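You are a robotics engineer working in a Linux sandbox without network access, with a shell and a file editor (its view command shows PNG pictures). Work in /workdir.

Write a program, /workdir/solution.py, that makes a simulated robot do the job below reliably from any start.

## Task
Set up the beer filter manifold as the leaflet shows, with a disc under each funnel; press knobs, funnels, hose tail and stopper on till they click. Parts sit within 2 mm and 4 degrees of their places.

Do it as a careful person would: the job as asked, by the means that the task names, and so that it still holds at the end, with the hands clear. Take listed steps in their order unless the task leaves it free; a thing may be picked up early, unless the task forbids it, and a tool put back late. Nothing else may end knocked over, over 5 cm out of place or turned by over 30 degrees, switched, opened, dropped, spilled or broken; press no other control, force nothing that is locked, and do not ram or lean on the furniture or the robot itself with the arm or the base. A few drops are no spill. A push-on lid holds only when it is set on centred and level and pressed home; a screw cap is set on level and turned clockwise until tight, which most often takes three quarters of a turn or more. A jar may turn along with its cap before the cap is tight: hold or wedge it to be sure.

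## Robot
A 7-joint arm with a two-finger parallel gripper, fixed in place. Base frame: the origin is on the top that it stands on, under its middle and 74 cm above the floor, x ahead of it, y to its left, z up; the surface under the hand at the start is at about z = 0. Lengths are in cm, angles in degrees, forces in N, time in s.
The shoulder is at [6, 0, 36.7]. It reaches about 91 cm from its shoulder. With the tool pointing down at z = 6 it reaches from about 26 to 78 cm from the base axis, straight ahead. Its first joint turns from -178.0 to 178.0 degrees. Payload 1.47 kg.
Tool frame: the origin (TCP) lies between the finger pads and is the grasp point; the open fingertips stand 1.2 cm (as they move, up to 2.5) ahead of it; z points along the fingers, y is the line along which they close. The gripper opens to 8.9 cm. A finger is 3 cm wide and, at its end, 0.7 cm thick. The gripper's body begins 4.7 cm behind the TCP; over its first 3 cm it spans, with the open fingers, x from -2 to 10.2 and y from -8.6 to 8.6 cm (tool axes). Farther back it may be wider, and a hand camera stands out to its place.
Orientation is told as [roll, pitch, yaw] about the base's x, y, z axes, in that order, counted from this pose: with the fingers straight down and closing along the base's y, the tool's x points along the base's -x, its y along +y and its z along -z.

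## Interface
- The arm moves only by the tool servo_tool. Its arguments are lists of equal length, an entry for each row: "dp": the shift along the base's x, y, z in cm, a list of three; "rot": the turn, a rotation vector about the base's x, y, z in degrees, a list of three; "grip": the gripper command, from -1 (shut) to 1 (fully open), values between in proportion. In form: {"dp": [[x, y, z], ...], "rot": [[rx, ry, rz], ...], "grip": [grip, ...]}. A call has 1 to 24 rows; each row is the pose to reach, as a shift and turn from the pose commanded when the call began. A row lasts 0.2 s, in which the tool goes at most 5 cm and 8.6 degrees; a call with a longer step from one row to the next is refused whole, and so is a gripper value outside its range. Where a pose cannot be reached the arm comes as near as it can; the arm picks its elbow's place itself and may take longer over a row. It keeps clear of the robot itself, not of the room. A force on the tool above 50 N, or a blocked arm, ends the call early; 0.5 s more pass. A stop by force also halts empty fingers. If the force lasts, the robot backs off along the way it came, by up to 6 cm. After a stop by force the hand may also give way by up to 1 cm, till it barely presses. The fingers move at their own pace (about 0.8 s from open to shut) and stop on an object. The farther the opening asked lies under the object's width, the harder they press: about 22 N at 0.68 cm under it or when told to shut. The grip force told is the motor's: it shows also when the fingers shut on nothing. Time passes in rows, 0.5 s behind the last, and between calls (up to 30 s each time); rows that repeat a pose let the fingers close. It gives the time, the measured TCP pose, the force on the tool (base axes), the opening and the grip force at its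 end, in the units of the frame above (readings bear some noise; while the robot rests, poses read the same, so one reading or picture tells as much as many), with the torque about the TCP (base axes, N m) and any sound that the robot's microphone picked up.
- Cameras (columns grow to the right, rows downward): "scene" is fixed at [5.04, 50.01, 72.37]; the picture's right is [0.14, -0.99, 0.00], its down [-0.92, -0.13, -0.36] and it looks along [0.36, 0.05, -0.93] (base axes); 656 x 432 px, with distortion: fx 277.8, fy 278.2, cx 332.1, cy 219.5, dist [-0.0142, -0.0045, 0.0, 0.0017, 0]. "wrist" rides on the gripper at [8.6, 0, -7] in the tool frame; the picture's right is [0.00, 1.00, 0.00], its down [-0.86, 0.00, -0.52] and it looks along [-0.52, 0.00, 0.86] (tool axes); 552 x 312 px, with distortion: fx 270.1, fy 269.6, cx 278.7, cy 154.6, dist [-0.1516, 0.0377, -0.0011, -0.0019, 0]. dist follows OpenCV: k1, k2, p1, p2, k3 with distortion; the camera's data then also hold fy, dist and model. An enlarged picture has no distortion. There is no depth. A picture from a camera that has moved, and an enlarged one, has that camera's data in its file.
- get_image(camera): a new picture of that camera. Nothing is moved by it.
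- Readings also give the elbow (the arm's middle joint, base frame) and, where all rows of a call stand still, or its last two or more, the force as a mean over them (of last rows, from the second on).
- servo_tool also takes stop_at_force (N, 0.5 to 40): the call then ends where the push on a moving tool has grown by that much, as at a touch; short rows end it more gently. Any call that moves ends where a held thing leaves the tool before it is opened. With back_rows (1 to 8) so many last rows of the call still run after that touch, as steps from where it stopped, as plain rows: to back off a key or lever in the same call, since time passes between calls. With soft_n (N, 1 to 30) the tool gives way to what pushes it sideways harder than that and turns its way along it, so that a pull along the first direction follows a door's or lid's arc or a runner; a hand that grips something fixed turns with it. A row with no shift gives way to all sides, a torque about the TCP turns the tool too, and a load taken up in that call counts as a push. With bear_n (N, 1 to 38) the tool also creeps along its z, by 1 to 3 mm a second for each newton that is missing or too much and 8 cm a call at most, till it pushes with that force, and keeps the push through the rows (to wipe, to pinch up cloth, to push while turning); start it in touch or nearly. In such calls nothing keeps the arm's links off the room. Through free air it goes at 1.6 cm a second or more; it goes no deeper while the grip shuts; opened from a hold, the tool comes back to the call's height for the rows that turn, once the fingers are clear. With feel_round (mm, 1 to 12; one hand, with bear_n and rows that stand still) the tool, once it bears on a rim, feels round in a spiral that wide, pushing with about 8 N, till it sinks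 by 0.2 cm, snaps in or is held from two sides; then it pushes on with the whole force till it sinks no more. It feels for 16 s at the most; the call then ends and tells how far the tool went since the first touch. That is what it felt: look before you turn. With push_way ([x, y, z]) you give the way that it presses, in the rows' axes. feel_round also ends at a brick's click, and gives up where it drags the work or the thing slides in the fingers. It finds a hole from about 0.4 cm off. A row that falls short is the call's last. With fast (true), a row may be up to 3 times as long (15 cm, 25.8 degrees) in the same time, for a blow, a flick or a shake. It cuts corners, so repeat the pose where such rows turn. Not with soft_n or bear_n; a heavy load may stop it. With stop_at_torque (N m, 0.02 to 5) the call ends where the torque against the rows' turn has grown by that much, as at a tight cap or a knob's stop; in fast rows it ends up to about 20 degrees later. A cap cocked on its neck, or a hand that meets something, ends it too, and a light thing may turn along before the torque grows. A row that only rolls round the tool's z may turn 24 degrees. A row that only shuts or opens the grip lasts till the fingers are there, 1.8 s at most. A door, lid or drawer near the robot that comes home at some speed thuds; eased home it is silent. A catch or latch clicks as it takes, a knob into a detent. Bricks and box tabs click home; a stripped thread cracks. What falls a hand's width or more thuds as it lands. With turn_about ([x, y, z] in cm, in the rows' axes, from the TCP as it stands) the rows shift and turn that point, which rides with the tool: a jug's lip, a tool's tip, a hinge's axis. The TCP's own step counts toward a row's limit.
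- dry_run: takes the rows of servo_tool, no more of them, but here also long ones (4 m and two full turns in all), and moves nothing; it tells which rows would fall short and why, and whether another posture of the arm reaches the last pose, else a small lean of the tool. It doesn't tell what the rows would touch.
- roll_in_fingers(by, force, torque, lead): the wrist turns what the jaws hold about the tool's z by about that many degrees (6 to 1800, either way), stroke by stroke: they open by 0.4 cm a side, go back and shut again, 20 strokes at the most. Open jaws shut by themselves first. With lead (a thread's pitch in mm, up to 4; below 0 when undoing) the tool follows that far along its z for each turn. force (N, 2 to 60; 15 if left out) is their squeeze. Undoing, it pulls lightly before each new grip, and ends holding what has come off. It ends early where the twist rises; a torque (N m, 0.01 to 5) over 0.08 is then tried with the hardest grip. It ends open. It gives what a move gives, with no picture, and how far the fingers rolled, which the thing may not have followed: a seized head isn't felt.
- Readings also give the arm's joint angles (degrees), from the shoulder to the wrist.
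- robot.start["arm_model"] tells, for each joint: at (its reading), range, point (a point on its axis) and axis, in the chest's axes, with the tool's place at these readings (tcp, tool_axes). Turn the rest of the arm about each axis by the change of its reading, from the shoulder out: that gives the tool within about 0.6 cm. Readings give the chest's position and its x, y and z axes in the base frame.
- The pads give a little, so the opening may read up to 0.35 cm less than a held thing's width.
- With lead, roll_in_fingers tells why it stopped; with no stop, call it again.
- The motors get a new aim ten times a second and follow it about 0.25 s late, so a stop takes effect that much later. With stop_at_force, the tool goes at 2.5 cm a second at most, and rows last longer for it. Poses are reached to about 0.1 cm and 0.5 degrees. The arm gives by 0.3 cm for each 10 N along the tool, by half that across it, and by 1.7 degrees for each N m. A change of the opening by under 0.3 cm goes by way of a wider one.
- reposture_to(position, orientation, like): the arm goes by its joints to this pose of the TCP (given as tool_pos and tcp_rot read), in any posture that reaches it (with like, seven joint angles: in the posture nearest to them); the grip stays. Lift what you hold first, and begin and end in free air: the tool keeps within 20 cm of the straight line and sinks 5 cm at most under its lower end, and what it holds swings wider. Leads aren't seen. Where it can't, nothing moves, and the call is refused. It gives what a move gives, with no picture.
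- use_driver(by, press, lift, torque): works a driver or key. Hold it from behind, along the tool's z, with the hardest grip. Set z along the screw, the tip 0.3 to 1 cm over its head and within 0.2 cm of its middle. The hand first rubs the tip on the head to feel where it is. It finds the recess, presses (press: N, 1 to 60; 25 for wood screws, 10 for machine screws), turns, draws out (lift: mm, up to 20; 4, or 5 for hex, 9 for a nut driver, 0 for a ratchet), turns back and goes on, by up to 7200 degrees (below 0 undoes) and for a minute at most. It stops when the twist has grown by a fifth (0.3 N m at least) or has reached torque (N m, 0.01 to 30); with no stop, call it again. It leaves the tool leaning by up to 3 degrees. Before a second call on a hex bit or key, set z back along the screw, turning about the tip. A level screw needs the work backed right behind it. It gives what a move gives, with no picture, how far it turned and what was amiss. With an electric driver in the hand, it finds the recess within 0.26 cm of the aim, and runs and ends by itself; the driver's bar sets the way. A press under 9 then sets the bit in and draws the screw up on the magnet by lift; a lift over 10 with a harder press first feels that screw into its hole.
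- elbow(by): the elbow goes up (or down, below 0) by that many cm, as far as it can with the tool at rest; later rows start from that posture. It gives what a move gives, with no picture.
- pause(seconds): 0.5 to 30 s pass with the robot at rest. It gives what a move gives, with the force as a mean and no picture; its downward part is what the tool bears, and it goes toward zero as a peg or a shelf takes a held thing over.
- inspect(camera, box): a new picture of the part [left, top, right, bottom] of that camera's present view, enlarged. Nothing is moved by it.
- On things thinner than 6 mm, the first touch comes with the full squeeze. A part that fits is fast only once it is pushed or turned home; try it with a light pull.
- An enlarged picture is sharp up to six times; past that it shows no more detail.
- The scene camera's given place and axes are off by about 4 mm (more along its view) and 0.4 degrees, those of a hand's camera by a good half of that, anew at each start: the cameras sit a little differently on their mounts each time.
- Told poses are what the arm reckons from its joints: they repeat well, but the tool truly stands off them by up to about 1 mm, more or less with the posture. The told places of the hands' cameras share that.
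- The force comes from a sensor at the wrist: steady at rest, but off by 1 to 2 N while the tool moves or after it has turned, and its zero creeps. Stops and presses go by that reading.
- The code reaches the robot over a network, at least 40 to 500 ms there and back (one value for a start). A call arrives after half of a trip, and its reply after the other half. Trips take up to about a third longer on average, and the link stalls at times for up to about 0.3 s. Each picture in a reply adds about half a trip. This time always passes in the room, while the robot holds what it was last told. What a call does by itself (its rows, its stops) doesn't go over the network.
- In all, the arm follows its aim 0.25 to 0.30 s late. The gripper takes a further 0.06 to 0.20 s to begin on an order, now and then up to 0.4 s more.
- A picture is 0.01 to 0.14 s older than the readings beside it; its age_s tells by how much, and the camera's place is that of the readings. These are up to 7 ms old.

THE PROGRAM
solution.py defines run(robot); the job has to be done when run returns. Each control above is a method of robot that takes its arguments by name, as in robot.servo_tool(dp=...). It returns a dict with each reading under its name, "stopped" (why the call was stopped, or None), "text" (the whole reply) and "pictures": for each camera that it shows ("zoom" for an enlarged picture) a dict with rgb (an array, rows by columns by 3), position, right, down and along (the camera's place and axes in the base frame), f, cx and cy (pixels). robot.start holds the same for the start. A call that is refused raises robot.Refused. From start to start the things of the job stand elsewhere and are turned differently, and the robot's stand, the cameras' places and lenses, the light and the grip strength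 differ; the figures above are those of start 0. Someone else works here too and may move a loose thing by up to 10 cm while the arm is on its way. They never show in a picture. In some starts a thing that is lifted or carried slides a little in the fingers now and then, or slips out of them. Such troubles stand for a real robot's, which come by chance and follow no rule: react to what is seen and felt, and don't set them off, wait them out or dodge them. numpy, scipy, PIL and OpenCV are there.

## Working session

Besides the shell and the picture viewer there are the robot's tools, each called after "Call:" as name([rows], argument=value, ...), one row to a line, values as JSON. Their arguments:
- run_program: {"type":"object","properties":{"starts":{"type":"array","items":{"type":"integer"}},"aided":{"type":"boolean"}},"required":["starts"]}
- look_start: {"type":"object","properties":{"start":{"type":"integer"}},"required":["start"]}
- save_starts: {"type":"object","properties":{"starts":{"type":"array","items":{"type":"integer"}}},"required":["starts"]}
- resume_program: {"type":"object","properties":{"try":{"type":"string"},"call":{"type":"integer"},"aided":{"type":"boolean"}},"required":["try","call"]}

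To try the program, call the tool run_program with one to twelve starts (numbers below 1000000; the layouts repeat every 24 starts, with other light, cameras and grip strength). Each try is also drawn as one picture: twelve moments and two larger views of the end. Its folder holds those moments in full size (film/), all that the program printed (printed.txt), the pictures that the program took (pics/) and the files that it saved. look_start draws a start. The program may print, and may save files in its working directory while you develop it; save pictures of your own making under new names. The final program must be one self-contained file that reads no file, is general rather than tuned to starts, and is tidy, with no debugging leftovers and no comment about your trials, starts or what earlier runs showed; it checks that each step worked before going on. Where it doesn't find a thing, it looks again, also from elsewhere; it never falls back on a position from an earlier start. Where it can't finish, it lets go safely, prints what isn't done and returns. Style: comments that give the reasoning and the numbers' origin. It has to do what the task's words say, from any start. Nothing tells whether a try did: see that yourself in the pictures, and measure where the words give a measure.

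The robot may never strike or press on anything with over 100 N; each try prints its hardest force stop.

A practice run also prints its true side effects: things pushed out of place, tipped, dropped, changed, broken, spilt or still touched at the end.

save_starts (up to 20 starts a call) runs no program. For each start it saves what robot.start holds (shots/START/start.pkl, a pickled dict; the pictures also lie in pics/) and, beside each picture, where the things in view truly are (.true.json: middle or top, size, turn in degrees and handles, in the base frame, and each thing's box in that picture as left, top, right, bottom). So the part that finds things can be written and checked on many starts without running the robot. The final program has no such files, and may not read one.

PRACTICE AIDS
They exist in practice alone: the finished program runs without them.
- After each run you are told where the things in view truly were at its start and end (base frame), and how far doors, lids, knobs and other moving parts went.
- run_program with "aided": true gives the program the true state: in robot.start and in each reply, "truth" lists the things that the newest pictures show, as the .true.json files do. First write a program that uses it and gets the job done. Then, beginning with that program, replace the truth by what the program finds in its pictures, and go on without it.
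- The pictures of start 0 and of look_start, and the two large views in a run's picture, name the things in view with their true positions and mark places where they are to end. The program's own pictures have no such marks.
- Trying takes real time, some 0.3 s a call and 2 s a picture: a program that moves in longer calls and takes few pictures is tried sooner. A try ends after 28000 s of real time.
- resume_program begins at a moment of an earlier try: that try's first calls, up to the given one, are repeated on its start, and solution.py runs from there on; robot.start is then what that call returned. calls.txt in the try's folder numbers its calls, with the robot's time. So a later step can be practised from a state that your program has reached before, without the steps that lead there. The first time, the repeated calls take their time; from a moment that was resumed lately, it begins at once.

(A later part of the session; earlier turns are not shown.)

```bash
cd /workdir; cat src/g_bench.py src/h_job.py
```

```text
UNEXPLORED = box(Pose(), (-200, -200, 0), (200, 200, 31), 0)  # nothing on the table is taller than the leaflet


class Bench:
    """What is known of the table and the things on it, and the looks that keep it up to date."""

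    def __init__(self, arm, planner):
        self.arm, self.planner, self.stations, self.manifold = arm, planner, manifold_stations(), None
        self.fixtures, self.loose, self.doubted, self.spread = [UNEXPLORED], [], [], None

    def blocks(self, *but):
        blocks = ROBOT_STAND + self.fixtures + [block for thing in self.loose if thing not in but for block in thing.blocks()]
        if self.manifold is not None:
            blocks += manifold_frame_blocks(self.manifold)
            blocks += [block for station in self.stations if station not in but for block in station.blocks(self.manifold)]
        return blocks

    def pieces(self):
        return [piece for station in self.stations for piece in station.pieces(Pose())]

    def missing(self, kind):
        """How many parts of the kind are neither on the manifold nor known to be on the table."""
        wanted = sum(taken is kind for station in self.stations for taken, _ in station.takes[station.filled:])
        return wanted - sum(thing.kind is kind for thing in self.loose)

    def go(self, pose, joints=None):
        self.planner.travel(pose, self.arm.kinematics.solve([pose])[0][0] if joints is None else joints, self.blocks())

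    def views_of(self, point, span, distance, headings, lean=15):
        """Pictures of the point and that much (cm) round it, from as near those headings as may be."""
        views = []
        for heading in headings:
            stance = self.planner.viewpoint(point, distance, heading, self.blocks(), lean)
            if stance is None:
                raise Setback("there is nowhere to look from")
            self.go(stance.arrival, stance.joints)
            views.append(self.arm.close_view(point, span))
        return views

    def sweep(self):
        """Pictures of all the table within reach, from an arc round the robot."""
        views, size = [], np.tile(self.arm.lens["rgb"].shape[1::-1], 2)
        for i, heading in enumerate(np.arange(-108, 109, 18) * (1 if self.arm.joints[0] < 0 else -1)):
            # The picture's wide side lies along the reach. Its inner half needs only every other stop.
            self.go(hand(SHOULDER + 40 * level(heading) + 45 * UP, heading + 90, 18))
            views += [self.arm.enlarged(size * [left, 0.045, left + 0.507, 0.552]) for left in (0.428, 0.138)[:2 - i % 2]]
        return views

    def survey(self):
        """Find everything afresh."""
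        chart = Chart(self.sweep())
        balance(self.arm.rig, chart.views)
        leaflet = find_leaflet(chart)
        manifold, score = fit(chart.views, self.pieces(), find_manifold(chart), (1, 1, FIXED), (FIXED, FIXED, 2), 0.8)
        if leaflet is None or score < LIKELY:
            raise Setback("the leaflet or the manifold did not show")
        if self.spread is None:
            manifold = calibrate(self.arm.rig, chart.views, self.pieces(), manifold)
        self.manifold, self.fixtures, self.loose = manifold, leaflet_blocks(leaflet), []
        self.fixtures += find_racks(chart, self.blocks())
        self.add_parts(chart)
        if self.spread is None:
            # Close views from all sides tell the camera's mounting, which the fine work rests on.
            middle, outward = manifold.place + 8 * UP, bearing(manifold.place - SHOULDER)
            views = self.views_of(middle, 7, 16, outward + np.array([0, 90, -90, 180]), lean=0)
            views += self.views_of(middle, 9, 18, outward + np.array([90, -90]), lean=30)
            self.manifold = calibrate(self.arm.rig, views + chart.views, self.pieces(), manifold)
            bearings = [outward] + [bearing(thing.middle - SHOULDER) for thing in self.loose]
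            self.spread = min(bearings) - 5, max(bearings) + 5

    def add_parts(self, chart, near=None):
        # Those that are easiest to tell come first, and rule out their places for the others.
        for kind in (FUNNEL, LID, DISC, KNOB, TAIL, HEAD, STOPPER):
            if self.missing(kind) > 0:
                for thing in find_parts(chart, kind, self.missing(kind), self.blocks(), near, self.doubted):
                    self.loose.append(grounded(thing, thing.middle + 40 * UP, 0.6))
                    self.fixtures += self.loose[-1].stand()

    def look_round(self, point):
        """Bring the loose parts near the point up to date."""
        spot = np.array([point[0], point[1], 2.0])
        views = self.views_of(spot, 15, 38, bearing(spot - SHOULDER) + np.array([70, 0, -70]))
        screens = [(block, block.pose) for block in self.blocks() if block.opaque]
        for thing in [thing for thing in self.loose if apart(thing.middle, spot) < 12]:
            seen = refine(views, thing, 0.5, screens)
            if seen.score < SURE or not seen.is_like(thing, 0.7):
                self.loose.remove(thing)
        self.add_parts(Chart(views), spot)

    def close_look(self, thing):
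        """The part as it shows from here, or None if it isn't where it was."""
        view = self.arm.close_view(thing.middle, thing.kind.shape.bound + 1.2)
        guesses = [thing, scan(view.reduced(thing.middle, 12), thing.kind, thing.pose, 1.5)]
        seen = max((refine([view], guess) for guess in guesses), key=lambda other: other.score)
        return grounded(seen, view.camera.place, 0.35) if seen.score > LIKELY else None

    def locate(self, station, view):
        """Correct the manifold's place by what the view shows of the station; False if it isn't there."""
        held, about = [(self.arm.load.kind.shape, self.arm.held())], station.seat(Pose()).place
        pose, score = max((fit([view], station.pieces(Pose()), self.manifold, (0.5, 0.5, FIXED), [FIXED] * 3, reach, about, held)
                           for reach in (0.3, 0.9)), key=lambda pair: pair[1])
        if score > LIKELY:
            self.manifold = pose
        return score > LIKELY

    def seated(self, station, layer, view):
        """Does the view show the station's part of that layer in its seat? Also returns the part as it shows."""
        kind, seat = station.takes[layer][0], station.seat(self.manifold, layer)
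        below = station.pieces(self.manifold)[:layer + 1]
        (flat, score), free = (fit([view], [(kind.shape, Pose())], seat, *spreads, 0.3, kind.shape.middle, below)
                               for spreads in (((0.5, 0.5, FIXED), [FIXED] * 3), ([0.5] * 3, [5] * 3)))
        # A part that is tilted or too high matches clearly better when the fit may tilt and lift it.
        return score > max(LIKELY, 0.75 * free[1]) and apart(flat.place, seat.place) < 0.2, Thing(kind, *free)

    def clear_ground(self, near, *but):
        """The spot within easy reach that has most room round it. Lying between the parts, it is on the table."""
        spots = np.array([SHOULDER + r * level(a) for r in range(38, 58, 4) for a in np.arange(*self.spread, 4.0)])
        gaps = room([Pose(spot) for spot in spots], np.array([[0, 0, z, 0] for z in (1, 8, 16)], float), self.blocks(*but))
        return spots[np.argmax(np.minimum(gaps, 13) - 0.02 * np.linalg.norm(spots - near, axis=1))]
TOUCH = 4.0  # N: the force reading is off by up to 2 while the tool moves
PUSH = 9.0  # N: clicks take up to 8, and the pads begin to slip at 13
PRESS = 18.0  # N: with the fingertips on top of a part
PATIENCE = 10  # steps in a row that may bring no part onto the manifold


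class Job:
    """Takes the parts to the manifold one by one, in the leaflet's order, and checks each."""

    def __init__(self, robot):
        self.arm = Arm(robot)
        self.planner = Planner(self.arm)
        self.bench = Bench(self.arm, self.planner)
        # What needs a fresh look after a setback: a spot on the table, a station, or everything.
        self.stale, self.unsure, self.lost = None, None, True

    def next_kind(self):
        return next((kind for kind in KINDS if any(station.wants() is kind for station in self.bench.stations)), None)

    def work(self):
        self.arm.line(Pose([*self.arm.tool.place[:2], 42], self.arm.tool.axes), 4)
        most, idle = 0, 0
        while self.next_kind():
            if idle == PATIENCE:
                raise Setback(f"a {self.next_kind().name} could not be put on")
            try:
                self.step(self.next_kind())
            except Setback as setback:
                print(f"Looking again, as {setback}.")
                if isinstance(setback, Dropped):
                    self.stale = self.arm.tool.place
                    self.arm.shift(5 * UP, 1.0)
            done = sum(station.filled for station in self.bench.stations)
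            most, idle = (done, 0) if done > most else (most, idle + 1)

    def step(self, kind):
        """Go on from wherever the last step ended, till one more part is on or is set down within better reach."""
        if self.arm.load:
            self.set_down(self.arm.load.kind.resting(self.bench.clear_ground(self.arm.tool.place), 0))
        elif self.unsure and not self.lost:
            station, self.unsure = self.unsure, None
            self.check(station, self.station_view(station, station.filled))
        else:
            trip = self.approach(self.find(kind))
            self.take(trip)
            self.put_on(trip) if trip.station else self.set_down(trip.goal)
        if self.next_kind() is None:
            self.review()

    def find(self, kind):
        """The next part of the kind. Toppled ones go first, as they need most room on the manifold."""
        bench, stale, self.stale = self.bench, self.stale, None
        if stale is not None and not self.lost:
            bench.look_round(stale)
        if self.lost or not any(thing.kind is kind for thing in bench.loose):
            bench.survey()
            self.lost = False
        things = [thing for thing in bench.loose if thing.kind is kind]
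        if not things:
            raise Setback(f"no {kind.name} showed")
        return max(things, key=lambda thing: (thing.score > SURE, thing.tilt > 4, -apart(thing.middle, bench.manifold.place)))

    def plan(self, thing):
        """A trip to a seat or else, if the part is hemmed in or the wrong way up, to clear ground."""
        bench, kind = self.bench, thing.kind
        stations = sorted((station for station in bench.stations if station.wants() is kind),
                          key=lambda station: apart(station.seat(bench.manifold).place, thing.middle) > 3)
        # The fingertips that hold a disc land on the head's rim, so they need only take it into the recess.
        for short, station in itertools.product([kind.entry] if kind is DISC else [0, kind.entry / 2], stations):
            goal = station.seat(bench.manifold).shifted(short * UP)
            trip = self.planner.trip(thing, goal, station.blocks(bench.manifold), bench.blocks(thing, station))
            if trip:
                trip.station = station
                return trip
        spot = bench.clear_ground(thing.middle, thing)
        for tilt, swerve in itertools.product([tilt for tilt in kind.tilts if tilt < thing.tilt + 15], (0, 70, -70)):
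            trip = self.planner.trip(thing, kind.resting(spot, tilt, bearing(SHOULDER - spot) + swerve), [], bench.blocks(thing))
            if trip:
                return trip
        bench.loose.remove(thing)
        bench.doubted.append(thing)
        self.stale = thing.middle
        raise Setback(f"there is no way to grasp the {kind.name}")

    def approach(self, thing):
        """Bring the open fingers round the part, looking at it twice on the way. Returns its trip."""
        trip = self.plan(thing)
        self.arm.open_to(trip.grasp.width + ROOM)
        self.bench.go(trip.pick.arrival, trip.pick.joints)
        try:
            for distance in (4.0, 0.0):
                self.close_in(trip, distance)
        except Setback:
            self.arm.line(trip.pick.arrival, 1.0)
            raise
        self.arm.trim(trip.pick.tool)
        return trip

    def close_in(self, trip, distance):
        """Correct the trip by a close look, and go on till the hand is that far from the grasp."""
        arm, bench, thing = self.arm, self.bench, trip.thing
        seen = bench.close_look(thing)
        bench.loose.remove(thing)
        if seen is None:
            bench.doubted.append(thing)
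            self.stale = thing.middle
            raise Setback(f"the {thing.kind.name} is not where it was")
        bench.loose.append(seen)
        if not seen.is_like(thing, 0.8):
            raise Setback(f"the {thing.kind.name} lies otherwise than it seemed")
        tool = trip.pick.tool.turned(swing(thing.pose.axis, seen.pose.axis), thing.middle).shifted(seen.middle - thing.middle)
        trip.thing, trip.pick.tool = seen, tool
        if not arm.can_reach(tool) or not arm.line(backed(tool, distance), 0.4, stop_at_force=TOUCH):
            self.planner.failed.append(tool)
            self.stale = thing.middle
            raise Setback(f"the hand did not get to the {thing.kind.name}")

    def take(self, trip):
        self.arm.open_to(0)
        if abs(self.arm.gap - trip.grasp.width) > 0.4:
            self.planner.failed.append(trip.pick.tool)
            self.stale = trip.thing.middle
            self.let_go(trip.grasp.width + 1)
            raise Setback(f"the fingers did not close on the {trip.thing.kind.name}")
        self.bench.loose.remove(trip.thing)
        self.arm.load = trip.grasp
        # Straight up, as it may stand in a rack.
        self.arm.shift(6 * UP, 0.5)

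    def let_go(self, width):
        self.arm.load = None
        self.arm.open_to(width + ROOM)
        self.arm.line(backed(self.arm.aim, 7), 1.0)

    def measure_load(self):
        """Learn from a picture how the part sits in the fingers."""
        arm, kind, pose = self.arm, self.arm.load.kind, self.arm.held()
        view = arm.close_view(kind.middle(pose), kind.shape.bound + 0.8)
        axes, sight = arm.tool.axes, view.camera.axes

        def fitted(guess):
            # Between flat pads it can only slide along them and turn about the line on which they close.
            return fit([view], [(kind.shape, Pose())], guess, (0.5, 0.1, 0.5), (1, 10, 1), 0.3, kind.shape.middle, axes=axes)

        fits = [fitted(pose)]
        if fits[0][1] < SURE + 0.15:
            coarse = view.reduced(pose.place, 14)
            guesses = [scan(coarse, kind, pose.turned(tilt * axes[:, 1], arm.tool.place).shifted(far * sight[:, 2]), 1.3, plane=sight.T[:2])
                       for tilt in range(-24, 25, 8) for far in (0, 0.7)]
            fits += [fitted(guess.pose) for guess in sorted(guesses, key=lambda guess: -guess.score)[:4]]
        best, score = max(fits, key=lambda pair: pair[1])
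        if score > LIKELY:
            arm.load.tool = best.inverse() @ arm.tool

    def tool_for(self, goal):
        """The tool's pose, turned as little as may be, that puts the held part at the goal."""
        part = self.arm.held()
        return self.arm.tool.turned(swing(part.axis, goal.axis), part.place).shifted(goal.place - part.place)

    def set_down(self, goal):
        """Lower the held part onto the table till it touches."""
        arm, bench, grasp = self.arm, self.bench, self.arm.load
        self.measure_load()
        stances = (self.planner.stance(goal.shifted(up * UP), grasp, bench.blocks(), False) for up in (0, 0.5, 1.5))
        stance = next(filter(None, stances), None)
        if stance is None:
            raise Setback(f"there is no way to set the {grasp.kind.name} down")
        bench.go(stance.arrival, stance.joints)
        if arm.line(stance.tool.shifted(1.5 * UP), 0.4, stop_at_force=TOUCH):
            arm.shift(-3.5 * UP, 0.15, stop_at_force=TOUCH)
        bench.loose.append(Thing(grasp.kind, arm.held(), 1.0))
        self.let_go(grasp.width)

    def put_on(self, trip):
        arm, bench, station, kind = self.arm, self.bench, trip.station, trip.thing.kind
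        for _ in range(3):
            self.sight(trip)
            seat = station.seat(bench.manifold)
            bench.go(trip.place.arrival.shifted((seat.place - trip.goal.place) * [1, 1, 0]), trip.place.joints)
            self.unsure = station
            self.measure_load()
            if self.insert(seat):
                self.let_go(trip.grasp.width)
                self.stale = seat.place
                self.check(station, arm.close_view(kind.middle(seat), kind.shape.bound + 0.8))
                return
            arm.shift(UP * (seat.place[2] + kind.entry + HOVER - arm.held().place[2]), 0.5)
            self.unsure = None
        self.planner.failed.append(trip.place.tool)
        raise Setback(f"the {kind.name} did not go into its seat")

    def sight(self, trip):
        """Measure where the seat is, with the hand turned as it will be there, so that the arm's errors cancel."""
        bench, tool = self.bench, trip.place.tool
        heading = bearing(tool.axes[:, 1]) + 90
        lean = max(np.degrees(np.arctan2(tool.axis @ level(heading), -tool.axis[2])), -15)
        rim = trip.station.seat(bench.manifold).place + trip.thing.kind.entry * UP
        distance = np.linalg.norm(self.arm.camera(tool).place - trip.goal.place) + HOVER
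        if not any(bench.locate(trip.station, bench.views_of(rim, 3.2, distance, [heading + swerve], lean)[0]) for swerve in (0, 90)):
            self.lost = True
            raise Setback("the manifold is not where it was")

    def insert(self, seat):
        """Lower the held part into its seat and push it home. False if it stays on the rim."""
        arm, kind = self.arm, self.arm.load.kind
        gate = self.tool_for(seat.shifted(UP * (kind.entry + 0.35)))
        if not arm.can_reach(self.tool_for(seat)) or not arm.line(gate, 0.4, stop_at_force=TOUCH):
            return False
        arm.trim(gate)
        arm.sounds.clear()

        def push():
            # The arm gives by 0.3 cm under the push, so it aims a little more than that too deep.
            arm.shift(UP * (seat.place[2] - 0.45 - arm.held().place[2]), 0.15, stop_at_force=TOUCH if kind is DISC else PUSH)
            return arm.has_clicked() or arm.held().place[2] - seat.place[2] < max(kind.entry - 0.45, 0.25)

        if push():
            return True
        # The chamfers catch only about 0.12 cm, which is no more than the arm's own error at times.
        arm.feel_round(TOUCH if kind is DISC else 7.0)
        return push()

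    def station_view(self, station, layer, swerve=0):
        kind, seat = station.takes[layer][0], station.seat(self.bench.manifold, layer)
        heading = bearing(self.arm.tool.axes[:, 1]) + 90 + swerve
        return self.bench.views_of(kind.middle(seat), kind.shape.bound + 0.8, 18 + kind.shape.height / 2, [heading], 5)[0]

    def check(self, station, view):
        """Count the station's next part as on if the view shows it seated and, where it must, it has clicked."""
        bench, kind = self.bench, station.wants()
        is_seated, seen = bench.seated(station, station.filled, view)
        is_there = seen.score > LIKELY and apart(seen.pose.place, station.seat(bench.manifold).place) < 0.4
        bench.loose = [thing for thing in bench.loose if not (thing.kind is kind and thing.is_like(seen, 1.5))]
        if is_there and (not self.arm.has_clicked() if kind.clicks else not is_seated):
            self.press(station)
            is_seated, seen = bench.seated(station, station.filled, self.station_view(station, station.filled))
        if not (is_there and self.arm.has_clicked() if kind.clicks else is_seated):
            bench.loose += [seen] if seen.score > SURE else []
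            raise Setback(f"the {kind.name} is not home")
        station.filled += 1
        self.stale = self.unsure = None
        self.arm.sounds.clear()

    def press(self, station):
        """Press on the part's top with the fingertips; on a funnel, with one on either side of its rim."""
        arm, kind = self.arm, station.wants()
        gap = 4.6 if kind is FUNNEL else 0.4
        tips = Grasp(kind, hand(UP * (kind.shape.height + fingertip(gap)), 0), gap)
        stance = self.planner.stance(station.seat(self.bench.manifold), tips, self.bench.blocks(station), False)
        if stance:
            arm.open_to(gap)
            self.bench.go(stance.arrival, stance.joints)
            arm.line(stance.tool.shifted(-UP), 0.15, stop_at_force=PRESS if kind.clicks else TOUCH)
            arm.shift(5 * UP, 1.0)

    def review(self):
        """Look once more at the lids, the only parts that are still loose."""
        for station in [station for station in self.bench.stations if station.takes[-1][0] is LID]:
            layer = station.filled - 1
            if not any(self.bench.seated(station, layer, self.station_view(station, layer, swerve))[0] for swerve in (0, 90)):
                station.filled, self.unsure, self.stale = layer, station, station.seat(self.bench.manifold, layer).place

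    def finish(self):
        """Put down whatever is held, and leave the hand open and well above the work."""
        with contextlib.suppress(Setback):
            if self.arm.load:
                self.step(self.arm.load.kind)
        with contextlib.suppress(Setback):
            self.arm.shift(8 * UP, 1.0, stop_at_force=TOUCH)
            if not self.arm.load:
                self.arm.open_to(WIDEST)


def run(robot):
    job = Job(robot)
    try:
        job.work()
    except Setback as setback:
        print(f"Stopped, as {setback}.")
    job.finish()
    for station in job.bench.stations:
        for kind, _ in station.takes[station.filled:]:
            print(f"Not done: the {kind.name} on the {station.name}.")
```

```bash
cd /workdir; cat dev/build.sh dev/hooks.py dev/brief.py; ls runs dev; cat dev/off.py
```

```text
#!/bin/bash
# usage: build.sh [final]
cd /workdir; python - "$@" <<'PY'
import glob,sys
parts=[open(f).read().strip('\n') for f in sorted(glob.glob('src/*.py'))]
s='\n\n\n'.join(parts)+'\n'
if 'final' not in sys.argv: s+=open('dev/hooks.py').read()
for extra in sys.argv[1:]:
    if extra.endswith('.py'): s+=open(extra).read()
open('solution.py','w').write(s); compile(s,'solution.py','exec'); print(len(s.splitlines()),'lines')
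PY


# ---------------------------------------------------------------- development hooks (not part of the final file)
import time as _time, traceback as _tb, pickle as _pk, os as _os
_log = open("log.txt", "w"); _T0 = _time.time(); _S = {"t": 0, "n": 0}; _print = print
def LOG(*a):
    _log.write("[%4.0f %4.0fs #%d] " % (_time.time() - _T0, _S["t"], _S["n"]) + " ".join(str(np.round(x, 2).tolist()) if isinstance(x, (np.ndarray, float, np.floating)) else str(x) for x in a) + "\n"); _log.flush()
def print(*a):
    LOG("PRINT", *a); _print(*a)
def _wrap(cls, name):
    def deco(f):
        old = getattr(cls, name)
        setattr(cls, name, lambda self, *a, **k: f(old, self, *a, **k))
    return deco
_VIEWS = []
def _mark(view, pieces, name, screens=()):
    im = np.ascontiguousarray(np.clip(view.picture["rgb"][..., ::-1] * 1.3, 0, 255).astype(np.uint8))
    for p in Outline(view, pieces, screens).pixels: cv2.circle(im, tuple((p * 16).astype(int).tolist()), 14, (0, 255, 0), -1, cv2.LINE_AA, 4)
    cv2.imwrite("m%03d_%s.jpg" % (_S["n"], name.replace(" ", "")), im)
@_wrap(Arm, "note")
def _(old, self, r):
    _S["t"] = r.get("t", _S["t"]); _S["n"] += _S.get("on", 0); _S["on"] = 1
    heard = re.findall(r"heard:.*", r["text"])
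    if heard and heard != ["heard: snap"]: LOG("   ", heard)
    if r.get("stopped") and "as much as was asked" not in r["stopped"]: LOG("    STOPPED", r["stopped"], r.get("tool_pos"), r.get("contact_force"), r.get("finger_gap"))
    if "would fall short" in r["text"]: LOG("    DRY", r["text"][:400])
    _S["truth"] = r.get("truth") or _S.get("truth")
    return old(self, r)
@_wrap(Arm, "enlarged")
def _(old, self, c):
    v = old(self, c); _VIEWS[:] = [v]; return v
@_wrap(Bench, "survey")
def _(old, self):
    LOG("survey"); old(self)
    LOG("  manifold", self.manifold.place, bearing(self.manifold.axes[:, 0]), "rig", self.arm.rig.error.place, turn_vector(self.arm.rig.error.axes), "racks", len(self.fixtures))
    LOG("  found", " ".join("%s%s:%.2f%s" % (t.kind.name[-4:], t.pose.place.round(1).tolist(), t.score, "t%d" % t.tilt if t.tilt > 3 else "") for t in self.loose))
@_wrap(Bench, "look_round")
def _(old, self, p):
    before = list(self.loose); old(self, p)
    LOG("look_round", p, "gone", [(t.kind.name, t.middle.round(1).tolist()) for t in before if t not in self.loose], "new", [(t.kind.name, t.middle.round(1).tolist(), round(t.tilt), round(t.score, 2)) for t in self.loose if t not in before])
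@_wrap(Bench, "close_look")
def _(old, self, t):
    r = old(self, t)
    LOG("  look", *(["none"] if r is None else [r.score, "d", r.middle - t.middle, "tilt", r.tilt, "low", r.kind.lowest(r.pose), "along%", _S["along"]]))
    _mark(_VIEWS[0], [(t.kind.shape, (r or t).pose)], "look" + t.kind.name[-4:]); return r
@_wrap(Bench, "locate")
def _(old, self, st, v):
    a = self.manifold; r = old(self, st, v); held = [(self.arm.load.kind.shape, self.arm.held())] if self.arm.load else []
    LOG("  seat", r, match([v], st.pieces(self.manifold), held), "d", (self.manifold.place - a.place)[:2]); _mark(v, st.pieces(self.manifold), "seat", held); return r
@_wrap(Job, "plan")
def _(old, self, t):
    r = old(self, t); g = r.grasp; tip = g.tool.apply([0, 0, fingertip(g.width)])
    LOG("PLAN", t.kind.name, t.pose.place, "t%d" % t.tilt, "->", r.station.name if r.station else r.goal.place, "a%.0f w%.1f" % (angle(g.tool.axis, -UP) * np.sign(g.tool.axis[0]), g.width), "tip", tip[[0, 2]], "gaps", r.pick.gap, r.place.gap); return r
@_wrap(Job, "take")
def _(old, self, trip):
    e = self.arm.tool.place - trip.pick.tool.place; old(self, trip); LOG("  took err", e, "gap", self.arm.gap, "F", self.arm.force)
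@_wrap(Job, "measure_load")
def _(old, self):
    k, a = self.arm.load.kind, self.arm.held(); old(self); b = self.arm.held(); ax = self.arm.tool.axes
    LOG("  load", match(_VIEWS, [(k.shape, b)]), "d", (k.middle(b) - k.middle(a)) @ ax, "turn", swing(a.axis, b.axis) @ ax); _mark(_VIEWS[0], [(k.shape, b)], "load" + k.name[-4:])
@_wrap(Job, "insert")
def _(old, self, seat, *a, **k):
    r = old(self, seat, *a, **k); LOG("  insert", r, (self.arm.held().place - seat.place) @ self.arm.tool.axes, "F", self.arm.force @ self.arm.tool.axes, self.arm.sounds); return r
@_wrap(Job, "press")
def _(old, self, *a):
    r = old(self, *a); LOG("  PRESSED", self.arm.sounds); return r
@_wrap(Bench, "seated")
def _(old, self, st, layer, view):
    ok, t = old(self, st, layer, view); kind, seat = t.kind, st.seat(self.manifold, layer); below = st.pieces(self.manifold)[:layer + 1]
    flat, sc = fit([view], [(kind.shape, Pose())], seat, (0.5, 0.5, FIXED), [FIXED] * 3, 0.3, kind.shape.middle, below)
    d = t.middle - kind.middle(seat); ray = kind.middle(seat) - view.camera.place
    LOG("  check", kind.name, ok, "flat", sc, (flat.place - seat.place)[:2], "free", t.score, "along%", 100 * (d @ ray) / (ray @ ray), "tilt", t.tilt); _mark(view, [(kind.shape, t.pose)], "check" + kind.name[-4:], below)
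    return ok, t
@_wrap(Arm, "feel_round")
def _(old, self, f):
    a = self.held().place; old(self, f); LOG("  FEEL", (self.held().place - a) @ self.tool.axes)
@_wrap(Arm, "run")
def _(old, self, control, *a, **k):
    t = self.tool; r = old(self, control, *a, **k)
    if control == "pause" and np.linalg.norm(t.place - self.tool.place) > 0.08: LOG("    settled", self.tool.place - t.place)
    return r
_grounded = grounded
def grounded(thing, eye, within):
    r = _grounded(thing, eye, within); ray = thing.middle - eye; _S["along"] = 100 * ((thing.middle - r.middle) @ ray) / (ray @ ray); return r
_run = run
def run(robot):
    try: _run(robot)
    except Exception: LOG(_tb.format_exc()); raise
    LOG("END")
"""Show only the lines of a log that are out of the ordinary, with the PLAN line they belong to."""
import sys,re,ast
def nums(s): return [float(x) for x in re.findall(r'-?\d+\.?\d*',s)]
for d in sys.argv[1:]:
    print('=====',d); plan=None; shown=True
    for l in open(f'{d}/log.txt'):
        l=l.rstrip(); m=re.match(r'\[\s*(\d+)\s+(\d+)s #(\d+)\] (.*)',l)
        if not m: print(l[:200]); continue
        n,b=m.group(3),m.group(4).strip(); odd=True
        if b.startswith('PLAN'):
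            plan=f'#{n} {b}'; shown=False; v=nums(b.split('gaps')[1])
            odd=not re.search(r' t0 -> .*(valve|port|socket) a-?(0|6|13) ',b) or min(v)<0.15
            if odd: print(plan[:200]); shown=True
            continue
        if b.startswith('look ') and 'none' not in b: v=nums(b); odd=v[0]<0.55 or max(map(abs,v[1:4]))>0.3 or (abs(v[5])>0.01 and abs(v[5]-1.8)>0.01 and abs(v[5]-1)>.01)
        elif b.startswith('took'): v=nums(b); odd=max(map(abs,v[:3]))>0.15
        elif b.startswith('seat'): v=nums(b); odd='False' in b or v[0]<0.48 or max(map(abs,v[1:3]))>0.2
        elif b.startswith('load'): v=nums(b); odd=v[0]<0.55 or max(map(abs,v[1:4]))>0.3 or max(map(abs,v[4:7]))>3
        elif b.startswith('insert'): v=nums(b); odd='False' in b or abs(v[2])>0.22
        elif b.startswith('check'): v=nums(b); odd='False' in b or v[0]<0.5 or max(map(abs,v[1:3]))>0.14
        elif b.startswith(('survey','manifold','settled')) or 'it sank and bears' in b: odd=False
        elif b.startswith('found'): odd=True; b=' '.join(x for x in re.findall(r'\w+\[[^]]*\]:\S+',b) if float(x.split(':')[1][:4])<0.62 or 't' in x.split(':')[1]); b='found %d; weak: '%len(re.findall(r'\]:',l))+b
        if odd:
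            if not shown and plan: print(plan[:200]); shown=True
            print(f'   #{n}',b[:230], f'({m.group(1)}s)' if b=='END' else '')
dev:
brief.py
build.sh
calib.py
crop.py
e1.py
e2.py
e3.py
e4.py
e5.py
hooks.py
ld.py
lib0.py
meas.py
mosaic.py
o1.txt
o2.txt
off.py
s.png
s2.png
sheet.py
t1.py
t10.py
t11.py
t2.py
t3.py
t4.py
t5.py
t6.py
t7.py
t8.py
t9.py
w0.pkl
w1.pkl
w10.pkl
w11.pkl
w2.pkl
w3.pkl
w4.pkl
w5.pkl
w6.pkl
w7.pkl
w8.pkl
w9.pkl
x1.py
x2.py
x3.py

runs:
002_start1
003_start0
004_start0
005_start0
006_start0
007_start0
008_start3
008_start5
009_start0
010_start0
011_start1
011_start10
011_start11
011_start2
011_start3
011_start4
011_start5
011_start6
011_start7
011_start8
011_start9
012_start0
013_start0
014_start0
015_start0
016_start2
016_start3
016_start6
016_start7
"""offline helpers: exec the src files and load survey views"""
import sys,glob,json,os,time
sys.path.insert(0,'/workdir/dev'); from ld import load
for _f in sorted(glob.glob('/workdir/src/[a-d]*.py')): exec(compile(open(_f).read(),_f,'exec'))
def rundir(s): return '/workdir/runs/010_start0' if s==0 else f'/workdir/runs/011_start{s}'
def pics(s): return [load(f) for f in sorted(glob.glob(rundir(s)+'/pics/*_zoom.png'))]
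def truth(s):
    T={}
    for f in glob.glob(f'/workdir/shots/{s}/pics/*true.json'):
        for t in json.load(open(f))['things']: T[(t['name'],tuple(t['centre']))]=t
    return list(T.values())
def draw(view,pts,col=(0,255,0),im=None,k=2,gain=1.3):
    if im is None: im=np.ascontiguousarray(cv2.resize(np.clip(view.rgb[...,::-1]*gain,0,255).astype(np.uint8),None,fx=k,fy=k,interpolation=cv2.INTER_CUBIC))
    for u in view.pixels(pts): cv2.circle(im,(int((u[0]+.5)*k*16-8),int((u[1]+.5)*k*16-8)),10,col,-1,cv2.LINE_AA,4)
    return im
def toldof(p): return Pose(p['position'],np.array([p[k] for k in ('right','down','along')]).T)
def getviews(s):
    rig=Rig(); V=[View(p,toldof(p),rig) for p in pics(s)]
    ring=np.array([SHOULDER+r*level(a) for r in range(22,50,2) for a in range(-90,91,2)])
    c=np.vstack([sample(v.rgb,v.pixels(ring[v.shows(ring)])) for v in V])
    rig.cast=np.median(c/c.mean(1,keepdims=True),0).astype(np.float32)
    return rig,V
def patch(v,X,pieces,half=4,size=250):
    u=v.pixels(np.array(X)[None])[0]; r=half*v.scale(X); k=size/2/r
    M=np.array([[k,0,size/2-u[0]*k],[0,k,size/2-u[1]*k]])
    im=np.clip(cv2.warpAffine(v.picture['rgb'][...,::-1],M,(size,size),flags=cv2.INTER_CUBIC)*1.5,0,255).astype(np.uint8)
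    if pieces:
        for p in Outline(v,pieces).pixels: cv2.circle(im,tuple(((p*k+M[:,2])*16).astype(int).tolist()),14,(0,255,0),-1,cv2.LINE_AA,4)
    return im
def grid_sheet(ims,cols,out='/workdir/dev/s.png'):
    ims=ims+[ims[0]*0]*(-len(ims)%cols)
    cv2.imwrite(out,np.vstack([np.hstack(ims[i:i+cols]) for i in range(0,len(ims),cols)]))
```

```bash
cd /workdir; sed -n '/#9[0-9]\]/,/#17[0-9]\]/p' runs/016_start6/log.txt | cut -c1-220 | head -70; echo; tail -40 runs/016_start6/log.txt | cut -c1-260
```

```text
[  95  133s #90]   seat True 0.64 d [0.05, -0.01]
[  98  136s #93]   load 0.88 d [-0.02, 0.01, -0.03] turn [-0.11, -0.2, -0.0]
[ 103  143s #97]   insert True [-0.09, 0.0, -0.03] F [-0.62, -0.48, 0.6] ['snap']
[ 106  146s #100]   check valve knob True flat 0.88 [-0.13, -0.04] free 0.88 along% 0.17 tilt 0.19
[ 110  146s #100] PLAN valve knob [44.47, 37.45, 0.0] t0 -> middle valve a-13 w2.4 tip [-0.09, 0.56] gaps 5.04 0.83
[ 115  157s #105]   look 0.89 d [0.08, 0.02, 0.0] tilt 0.0 low 0.0 along% -0.21
[ 117  162s #108]   look 0.88 d [0.01, 0.02, 0.0] tilt 0.0 low 0.0 along% -0.09
[ 122  173s #115]   took err [-0.1, 0.03, 0.01] gap 2.4 F [0.0, 0.0, -0.4]
[ 126  178s #119]   seat True 0.74 d [-0.09, -0.03]
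[ 128  181s #122]   load 0.77 d [0.04, -0.0, 0.0] turn [-0.14, -0.4, 0.03]
[ 135  190s #128]   insert True [0.02, 0.01, -0.06] F [0.06, 0.0, -0.22] []
[ 137  193s #131]   check valve knob True flat 0.89 [0.03, 0.0] free 0.9 along% -0.37 tilt 0.19
[ 137  193s #131]   PRESSED []
[ 140  198s #135]   check valve knob True flat 0.93 [0.02, 0.01] free 0.93 along% -0.21 tilt 0.11
[ 140  198s #135] PRINT Looking again, as the valve knob is not home.
[ 143  201s #138]   check valve knob True flat 0.93 [0.01, 0.01] free 0.93 along% -0.2 tilt 0.03
[ 143  201s #138]   PRESSED []
[ 144  204s #141]   check valve knob True flat 0.93 [0.01, 0.01] free 0.93 along% -0.19 tilt 0.04
[ 145  204s #141] PRINT Looking again, as the valve knob is not home.
[ 153  220s #151] look_round [22.77, 6.88, 4.8] gone [] new []
[ 161  220s #151] PLAN valve knob [22.79, 6.88, 4.85] t0 -> middle valve a-25 w2.4 tip [-1.32, 0.96] gaps 0.45 0.94
[ 167  233s #156]   look 0.9 d [0.03, 0.01, -0.02] tilt 0.0 low 4.83 along% 0.0
[ 170  238s #159]   look 0.8 d [-0.01, 0.0, 0.0] tilt 0.0 low 4.83 along% 0.0
[ 176  246s #163]     ['heard: pop']
[ 176  246s #163]   took err [0.01, 0.01, -0.03] gap 2.36 F [-0.1, 0.1, -0.1]
[ 179  248s #166]   seat True 0.76 d [0.02, 0.02]
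[ 182  251s #169]   load 0.82 d [-0.03, 0.01, -0.03] turn [-0.01, 0.07, 0.01]
[ 188  257s #172]   insert True [-0.0, -0.01, -0.06] F [2.46, 0.22, 2.72] ['snap']

[ 570  719s #448]   look 0.97 d [0.01, -0.01, 0.0] tilt 0.0 low 1.8 along% 0.54
[ 572  723s #451]   look 0.96 d [0.02, -0.01, 0.0] tilt 0.0 low 1.8 along% 0.58
[ 578  734s #457]   took err [0.0, -0.01, -0.02] gap 3.92 F [0.0, -0.2, -0.3]
[ 582  738s #461]   seat True 0.79 d [-0.04, -0.02]
[ 585  742s #464]   load 0.83 d [-0.11, 0.0, 0.13] turn [-0.27, -0.81, 0.0]
[ 590  747s #468]   insert True [-0.02, 0.09, -0.07] F [-0.12, 0.59, -0.5] []
[ 593  751s #471]   check disc True flat 0.83 [0.01, 0.05] free 0.99 along% 0.43 tilt 0.3
[ 593  751s #471] PLAN disc [28.67, -33.94, 1.8] t0 -> right socket a0 w4.0 tip [0.0, 0.2] gaps 0.47 4.0
[ 596  758s #476]   look 0.97 d [0.05, -0.08, 0.0] tilt 0.0 low 1.8 along% 0.46
[ 599  764s #479]   look 0.97 d [0.0, 0.01, 0.0] tilt 0.0 low 1.8 along% 0.79
[ 605  775s #486]   took err [0.02, -0.01, -0.09] gap 3.92 F [0.1, 0.1, 0.0]
[ 608  780s #488]     ['heard: thud']
[ 608  780s #488]     STOPPED the held thing left the tool; the commanded pose is now the measured one [28.07, -5.62, 18.94] [0.0, -0.2, -0.1] 0.0
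[ 608  780s #488] PRINT Looking again, as it slipped out of the fingers.
[ 616  793s #498] look_round [28.07, -5.62, 18.94] gone [] new [('disc', [16.9, -10.4, 0.3], 0, np.float64(0.96))]
[ 621  793s #498] PRINT Looking again, as there is no way to grasp the disc.
[ 625  803s #499] PRINT Looking again, as a move was refused: it found no way there; nothing moved.
[ 625  803s #499] survey
[ 625  803s #499] PRINT Looking again, as a move was refused: it found no way there; nothing moved.
[ 625  803s #499] survey
[ 625  803s #499] PRINT Looking again, as a move was refused: it found no way there; nothing moved.
[ 625  803s #499] survey
[ 626  803s #499] PRINT Looking again, as a move was refused: it found no way there; nothing moved.
[ 626  803s #499] survey
[ 626  803s #499] PRINT Looking again, as a move was refused: it found no way there; nothing moved.
[ 626  803s #499] survey
[ 626  803s #499] PRINT Looking again, as a move was refused: it found no way there; nothing moved.
[ 626  803s #499] survey
[ 626  803s #499] PRINT Looking again, as a move was refused: it found no way there; nothing moved.
[ 626  803s #499] survey
[ 626  803s #499] PRINT Looking again, as a move was refused: it found no way there; nothing moved.
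[ 626  803s #499] PRINT Stopped, as a disc could not be put on.
[ 629  810s #501] PRINT Not done: the funnel on the left socket.
[ 629  810s #501] PRINT Not done: the lid on the left socket.
[ 629  810s #501] PRINT Not done: the funnel on the middle socket.
[ 629  810s #501] PRINT Not done: the lid on the middle socket.
[ 629  810s #501] PRINT Not done: the disc on the right socket.
[ 629  810s #501] PRINT Not done: the funnel on the right socket.
[ 629  810s #501] PRINT Not done: the lid on the right socket.
[ 629  810s #501] END
```

```bash
cd /workdir; ls runs/016_start6 | head -20; head -c 1500 runs/016_start6/calls.txt; echo; sed -n 100,165p runs/016_start6/calls.txt | cut -c1-200
```

```text
calls.txt
film
film.png
log.txt
m079_lookknob.jpg
m082_lookknob.jpg
m090_seat.jpg
m093_loadknob.jpg
m100_checkknob.jpg
m105_lookknob.jpg
m108_lookknob.jpg
m119_seat.jpg
m122_loadknob.jpg
m131_checkknob.jpg
m135_checkknob.jpg
m138_checkknob.jpg
m141_checkknob.jpg
m156_lookknob.jpg
m159_lookknob.jpg
m166_seat.jpg
1 1.5 s servo_tool
2 3.0 s reposture_to
3 5.3 s reposture_to
4 6.5 s pause
5 6.7 s inspect
6 7.1 s inspect
7 9.4 s reposture_to
8 10.6 s pause
9 10.8 s inspect
10 12.3 s reposture_to
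11 13.5 s pause
12 13.7 s inspect
13 14.1 s inspect
14 15.6 s reposture_to
15 16.8 s pause
16 17.0 s inspect
17 19.2 s reposture_to
18 20.5 s pause
19 20.7 s inspect
20 21.0 s inspect
21 22.5 s reposture_to
22 23.8 s pause
23 24.0 s inspect
24 25.4 s reposture_to
25 26.6 s pause
26 26.9 s inspect
27 27.2 s inspect
28 29.5 s reposture_to
29 30.7 s pause
30 30.9 s inspect
31 32.5 s reposture_to
32 33.7 s pause
33 33.9 s inspect
34 34.2 s inspect
35 35.7 s reposture_to
36 36.9 s pause
37 37.1 s inspect
38 39.3 s reposture_to
39 40.5 s pause
40 40.8 s inspect
41 41.1 s inspect
42 42.6 s reposture_to
43 43.8 s pause
44 44.0 s inspect
45 45.5 s reposture_to
46 46.7 s pause
47 46.9 s inspect
48 47.3 s inspect
49 63.8 s reposture_to
50 65.5 s reposture_to
51 68.1 s reposture_to
52 69.3 s pause
53 69.5 s inspect
54 72.8 s reposture_to
55 74.0 s pause
56 74.2 s inspect
57 77.3 s reposture_to
58 80.2 s reposture_to
59 81.4 s pause
60 81.6 s inspect
61 84.1 s reposture_to
62 85.3 s pause
63 85.5 s inspect
64 88.7 s reposture_to
65 91.7 s reposture_to
66 94.6 s reposture_to
67 95.8 s pause
68 96.1 s inspect
69 99.3 s reposture_to
70 102.2 s reposture_to
71 105.0 s reposture_to
72 106.3 s pause
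73 106.5 s inspect
74 108.8 s servo_tool
75 110.3 s reposture_to
76 112.0 s reposture_to
77 113.2 s reposture_to
78 1
100 146.5 s inspect
101 152.6 s servo_tool
102 154.2 s reposture_to
103 156.1 s reposture_to
104 157.3 s pause
105 157.5 s inspect
106 157.9 s dry_run
107 161.9 s servo_tool
108 162.1 s inspect
109 162.5 s dry_run
110 165.4 s servo_tool
111 166.4 s servo_tool
112 167.3 s servo_tool
113 168.3 s servo_tool
114 169.7 s servo_tool
115 173.0 s servo_tool
116 175.1 s reposture_to
117 177.1 s reposture_to
118 178.3 s pause
119 178.6 s inspect
120 180.0 s reposture_to
121 181.2 s pause
122 181.4 s inspect
123 181.8 s dry_run
124 183.9 s servo_tool
125 184.9 s servo_tool
126 185.8 s servo_tool
127 186.8 s servo_tool
128 189.8 s servo_tool
129 190.9 s servo_tool
130 193.1 s servo_tool
131 193.3 s inspect
132 195.2 s reposture_to
133 196.8 s reposture_to
134 198.0 s pause
135 198.2 s inspect
136 199.5 s reposture_to
137 200.7 s pause
138 200.9 s inspect
139 202.2 s reposture_to
140 203.5 s pause
141 203.7 s inspect
142 206.6 s reposture_to
143 209.3 s reposture_to
144 210.5 s pause
145 210.7 s inspect
146 213.9 s reposture_to
147 215.1 s pause
148 215.3 s inspect
149 218.5 s reposture_to
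150 219.8 s pause
151 220.0 s inspect
152 228.1 s servo_tool
153 230.1 s reposture_to
154 232.0 s reposture_to
155 233.2 s pause
156 233.4 s inspect
157 233.8 s dry_run
158 237.8 s servo_tool
159 238.0 s inspect
160 238.4 s dry_run
161 241.2 s servo_tool
162 242.5 s servo_tool
163 245.9 s servo_tool
164 247.2 s reposture_to
165 248.4 s pause
```

```bash
cd /workdir; grep -n "insert\|PRESSED\|heard\|STOPPED\|FEEL" runs/016_start7/log.txt | cut -c1-200; echo; grep -n "insert\|PRESSED\|heard\|STOPPED\|FEEL" runs/016_start2/log.txt | cut -c1-220
```

```text
14:[ 105  146s #99]   insert True [0.02, 0.02, -0.05] F [0.61, 1.0, 1.09] ['snap']
22:[ 131  185s #127]     STOPPED stopped in row 3: it sank and bears again, or is held from two sides; the commanded pose is now the measured one [19.91, 19.04, 7.53] [-0.6, -0.3, 1.0] 2.38
23:[ 131  185s #127]   FEEL [0.04, 0.03, 0.83]
24:[ 132  187s #128]   insert True [0.02, -0.01, -0.02] F [0.01, -0.51, 0.2] ['snap']
39:[ 193  260s #177]   insert True [-0.04, 0.01, -0.14] F [0.48, -0.47, -1.45] []
41:[ 197  264s #180]   PRESSED []
45:[ 202  272s #186]   PRESSED []
55:[ 267  344s #231]   insert True [0.05, -0.01, -0.07] F [3.79, -0.23, 3.75] ['snap']
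68:[ 354  441s #285]   insert True [-0.05, -0.0, -0.0] F [-0.95, -0.15, -0.22] ['snap']
77:[ 387  483s #314]   insert True [0.05, 0.0, -0.07] F [0.29, -0.51, -0.1] ['snap']
86:[ 426  532s #345]   insert True [0.0, 0.03, -0.01] F [-0.52, -0.12, -0.2] []
94:[ 457  579s #374]   insert True [0.06, -0.02, -0.01] F [-0.31, -0.04, -0.7] []
102:[ 492  629s #406]   insert True [0.06, -0.04, -0.03] F [-0.06, 0.2, 0.31] []
111:[ 518  666s #434]   insert True [0.01, 0.03, -0.07] F [-0.16, 0.16, -0.5] []
120:[ 542  702s #459]   insert True [-0.0, 0.03, -0.04] F [-0.33, 0.25, -0.5] []
128:[ 567  740s #484]   insert True [-0.02, 0.03, -0.08] F [-0.81, 0.11, -0.43] []
136:[ 594  782s #513]   insert True [0.12, 0.01, -0.01] F [0.01, -0.6, -0.7] ['snap']
144:[ 622  827s #545]   insert True [0.04, -0.0, -0.02] F [-0.37, -0.34, -0.7] ['snap']
154:[ 651  873s #577]   insert True [-0.03, 0.01, -0.02] F [0.58, 0.44, -0.64] ['snap']
163:[ 676  913s #605]   insert True [-0.05, -0.04, 0.01] F [0.1, 0.3, -0.7] []
171:[ 702  954s #636]   insert True [0.0, -0.05, 0.03] F [-0.28, 0.31, -0.7] []
179:[ 729  997s #663]   insert True [-0.12, -0.08, 0.01] F [0.4, 0.38, -0.56] []

12:[ 105  146s #102]   insert True [-0.03, 0.02, -0.03] F [-1.13, -1.45, 0.8] ['snap']
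21:[ 128  186s #130]   insert True [0.02, -0.03, -0.1] F [-0.5, 0.4, -2.3] []
23:[ 137  200s #137]     STOPPED stopped in row 7: the force on the tool passed its limit at 50 N (the readings are from after the stop); the commanded pose is now the measured one [24.7, 13.85, 9.3] [-0.2, -0.1, -0.1] 0
24:[ 138  202s #138]   PRESSED ['snap']
32:[ 171  246s #167]   insert True [0.01, -0.01, -0.03] F [1.12, -0.16, 4.51] ['snap']
40:[ 198  283s #194]   insert True [-0.01, 0.06, -0.03] F [0.28, -1.73, 4.39] ['snap']
48:[ 237  325s #221]     STOPPED stopped in row 3: it sank and bears again, or is held from two sides; the commanded pose is now the measured one [26.6, 30.09, 9.04] [-0.2, -0.2, 0.6] 2.08
49:[ 237  325s #221]   FEEL [0.02, 0.07, 1.12]
50:[ 239  327s #222]   insert True [-0.0, -0.01, -0.05] F [-0.15, 0.17, -0.1] ['snap']
58:[ 277  368s #249]   insert True [-0.02, -0.06, -0.0] F [0.28, 0.32, -0.5] []
66:[ 313  415s #280]   insert True [-0.07, -0.02, -0.01] F [0.14, 0.03, 0.1] []
76:[ 353  461s #310]   insert True [-0.02, -0.02, -0.03] F [0.72, 0.11, -0.19] []
84:[ 413  518s #340]   FEEL [-0.05, 0.08, 0.0]
85:[ 415  520s #341]   insert False [-0.06, 0.11, -0.3] F [0.61, 0.2, -2.02] []
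88:[ 450  549s #352]   FEEL [-0.03, 0.04, 0.02]
89:[ 452  550s #353]   insert False [-0.04, 0.07, -0.31] F [0.35, -0.05, -1.51] []
92:[ 487  582s #367]   FEEL [-0.05, 0.03, 0.01]
93:[ 489  583s #368]   insert False [-0.0, -0.04, -0.36] F [-0.26, -0.46, -1.88] []
96:[ 497  593s #374]     ['heard: thud']
97:[ 497  593s #374]     STOPPED the held thing left the tool; the commanded pose is now the measured one [45.83, -35.93, 17.96] [1.4, 0.8, -0.5] 0.0
106:[ 535  648s #409]   insert True [0.02, -0.03, -0.04] F [-0.0, -0.14, -0.4] []
114:[ 562  692s #441]   insert True [-0.03, -0.0, -0.06] F [0.05, 0.12, -0.7] []
123:[ 589  736s #472]   insert True [0.03, -0.02, -0.08] F [0.11, 0.3, -0.6] []
132:[ 614  775s #500]   insert True [0.05, -0.0, -0.02] F [-0.1, 0.71, -0.9] ['snap']
143:[ 642  820s #532]   insert True [0.05, -0.0, -0.04] F [-0.16, 0.69, -0.8] ['snap']
151:[ 672  868s #565]   insert True [0.01, 0.02, -0.04] F [0.4, 0.2, -0.6] ['snap']
160:[ 698  907s #594]   insert True [-0.03, -0.06, 0.01] F [-0.16, 0.25, -0.3] []
169:[ 725  949s #624]   insert True [-0.04, -0.08, 0.03] F [0.03, 0.22, -0.8] []
177:[ 751  989s #653]   insert True [-0.03, -0.0, 0.03] F [-0.17, 0.31, -0.8] []
```

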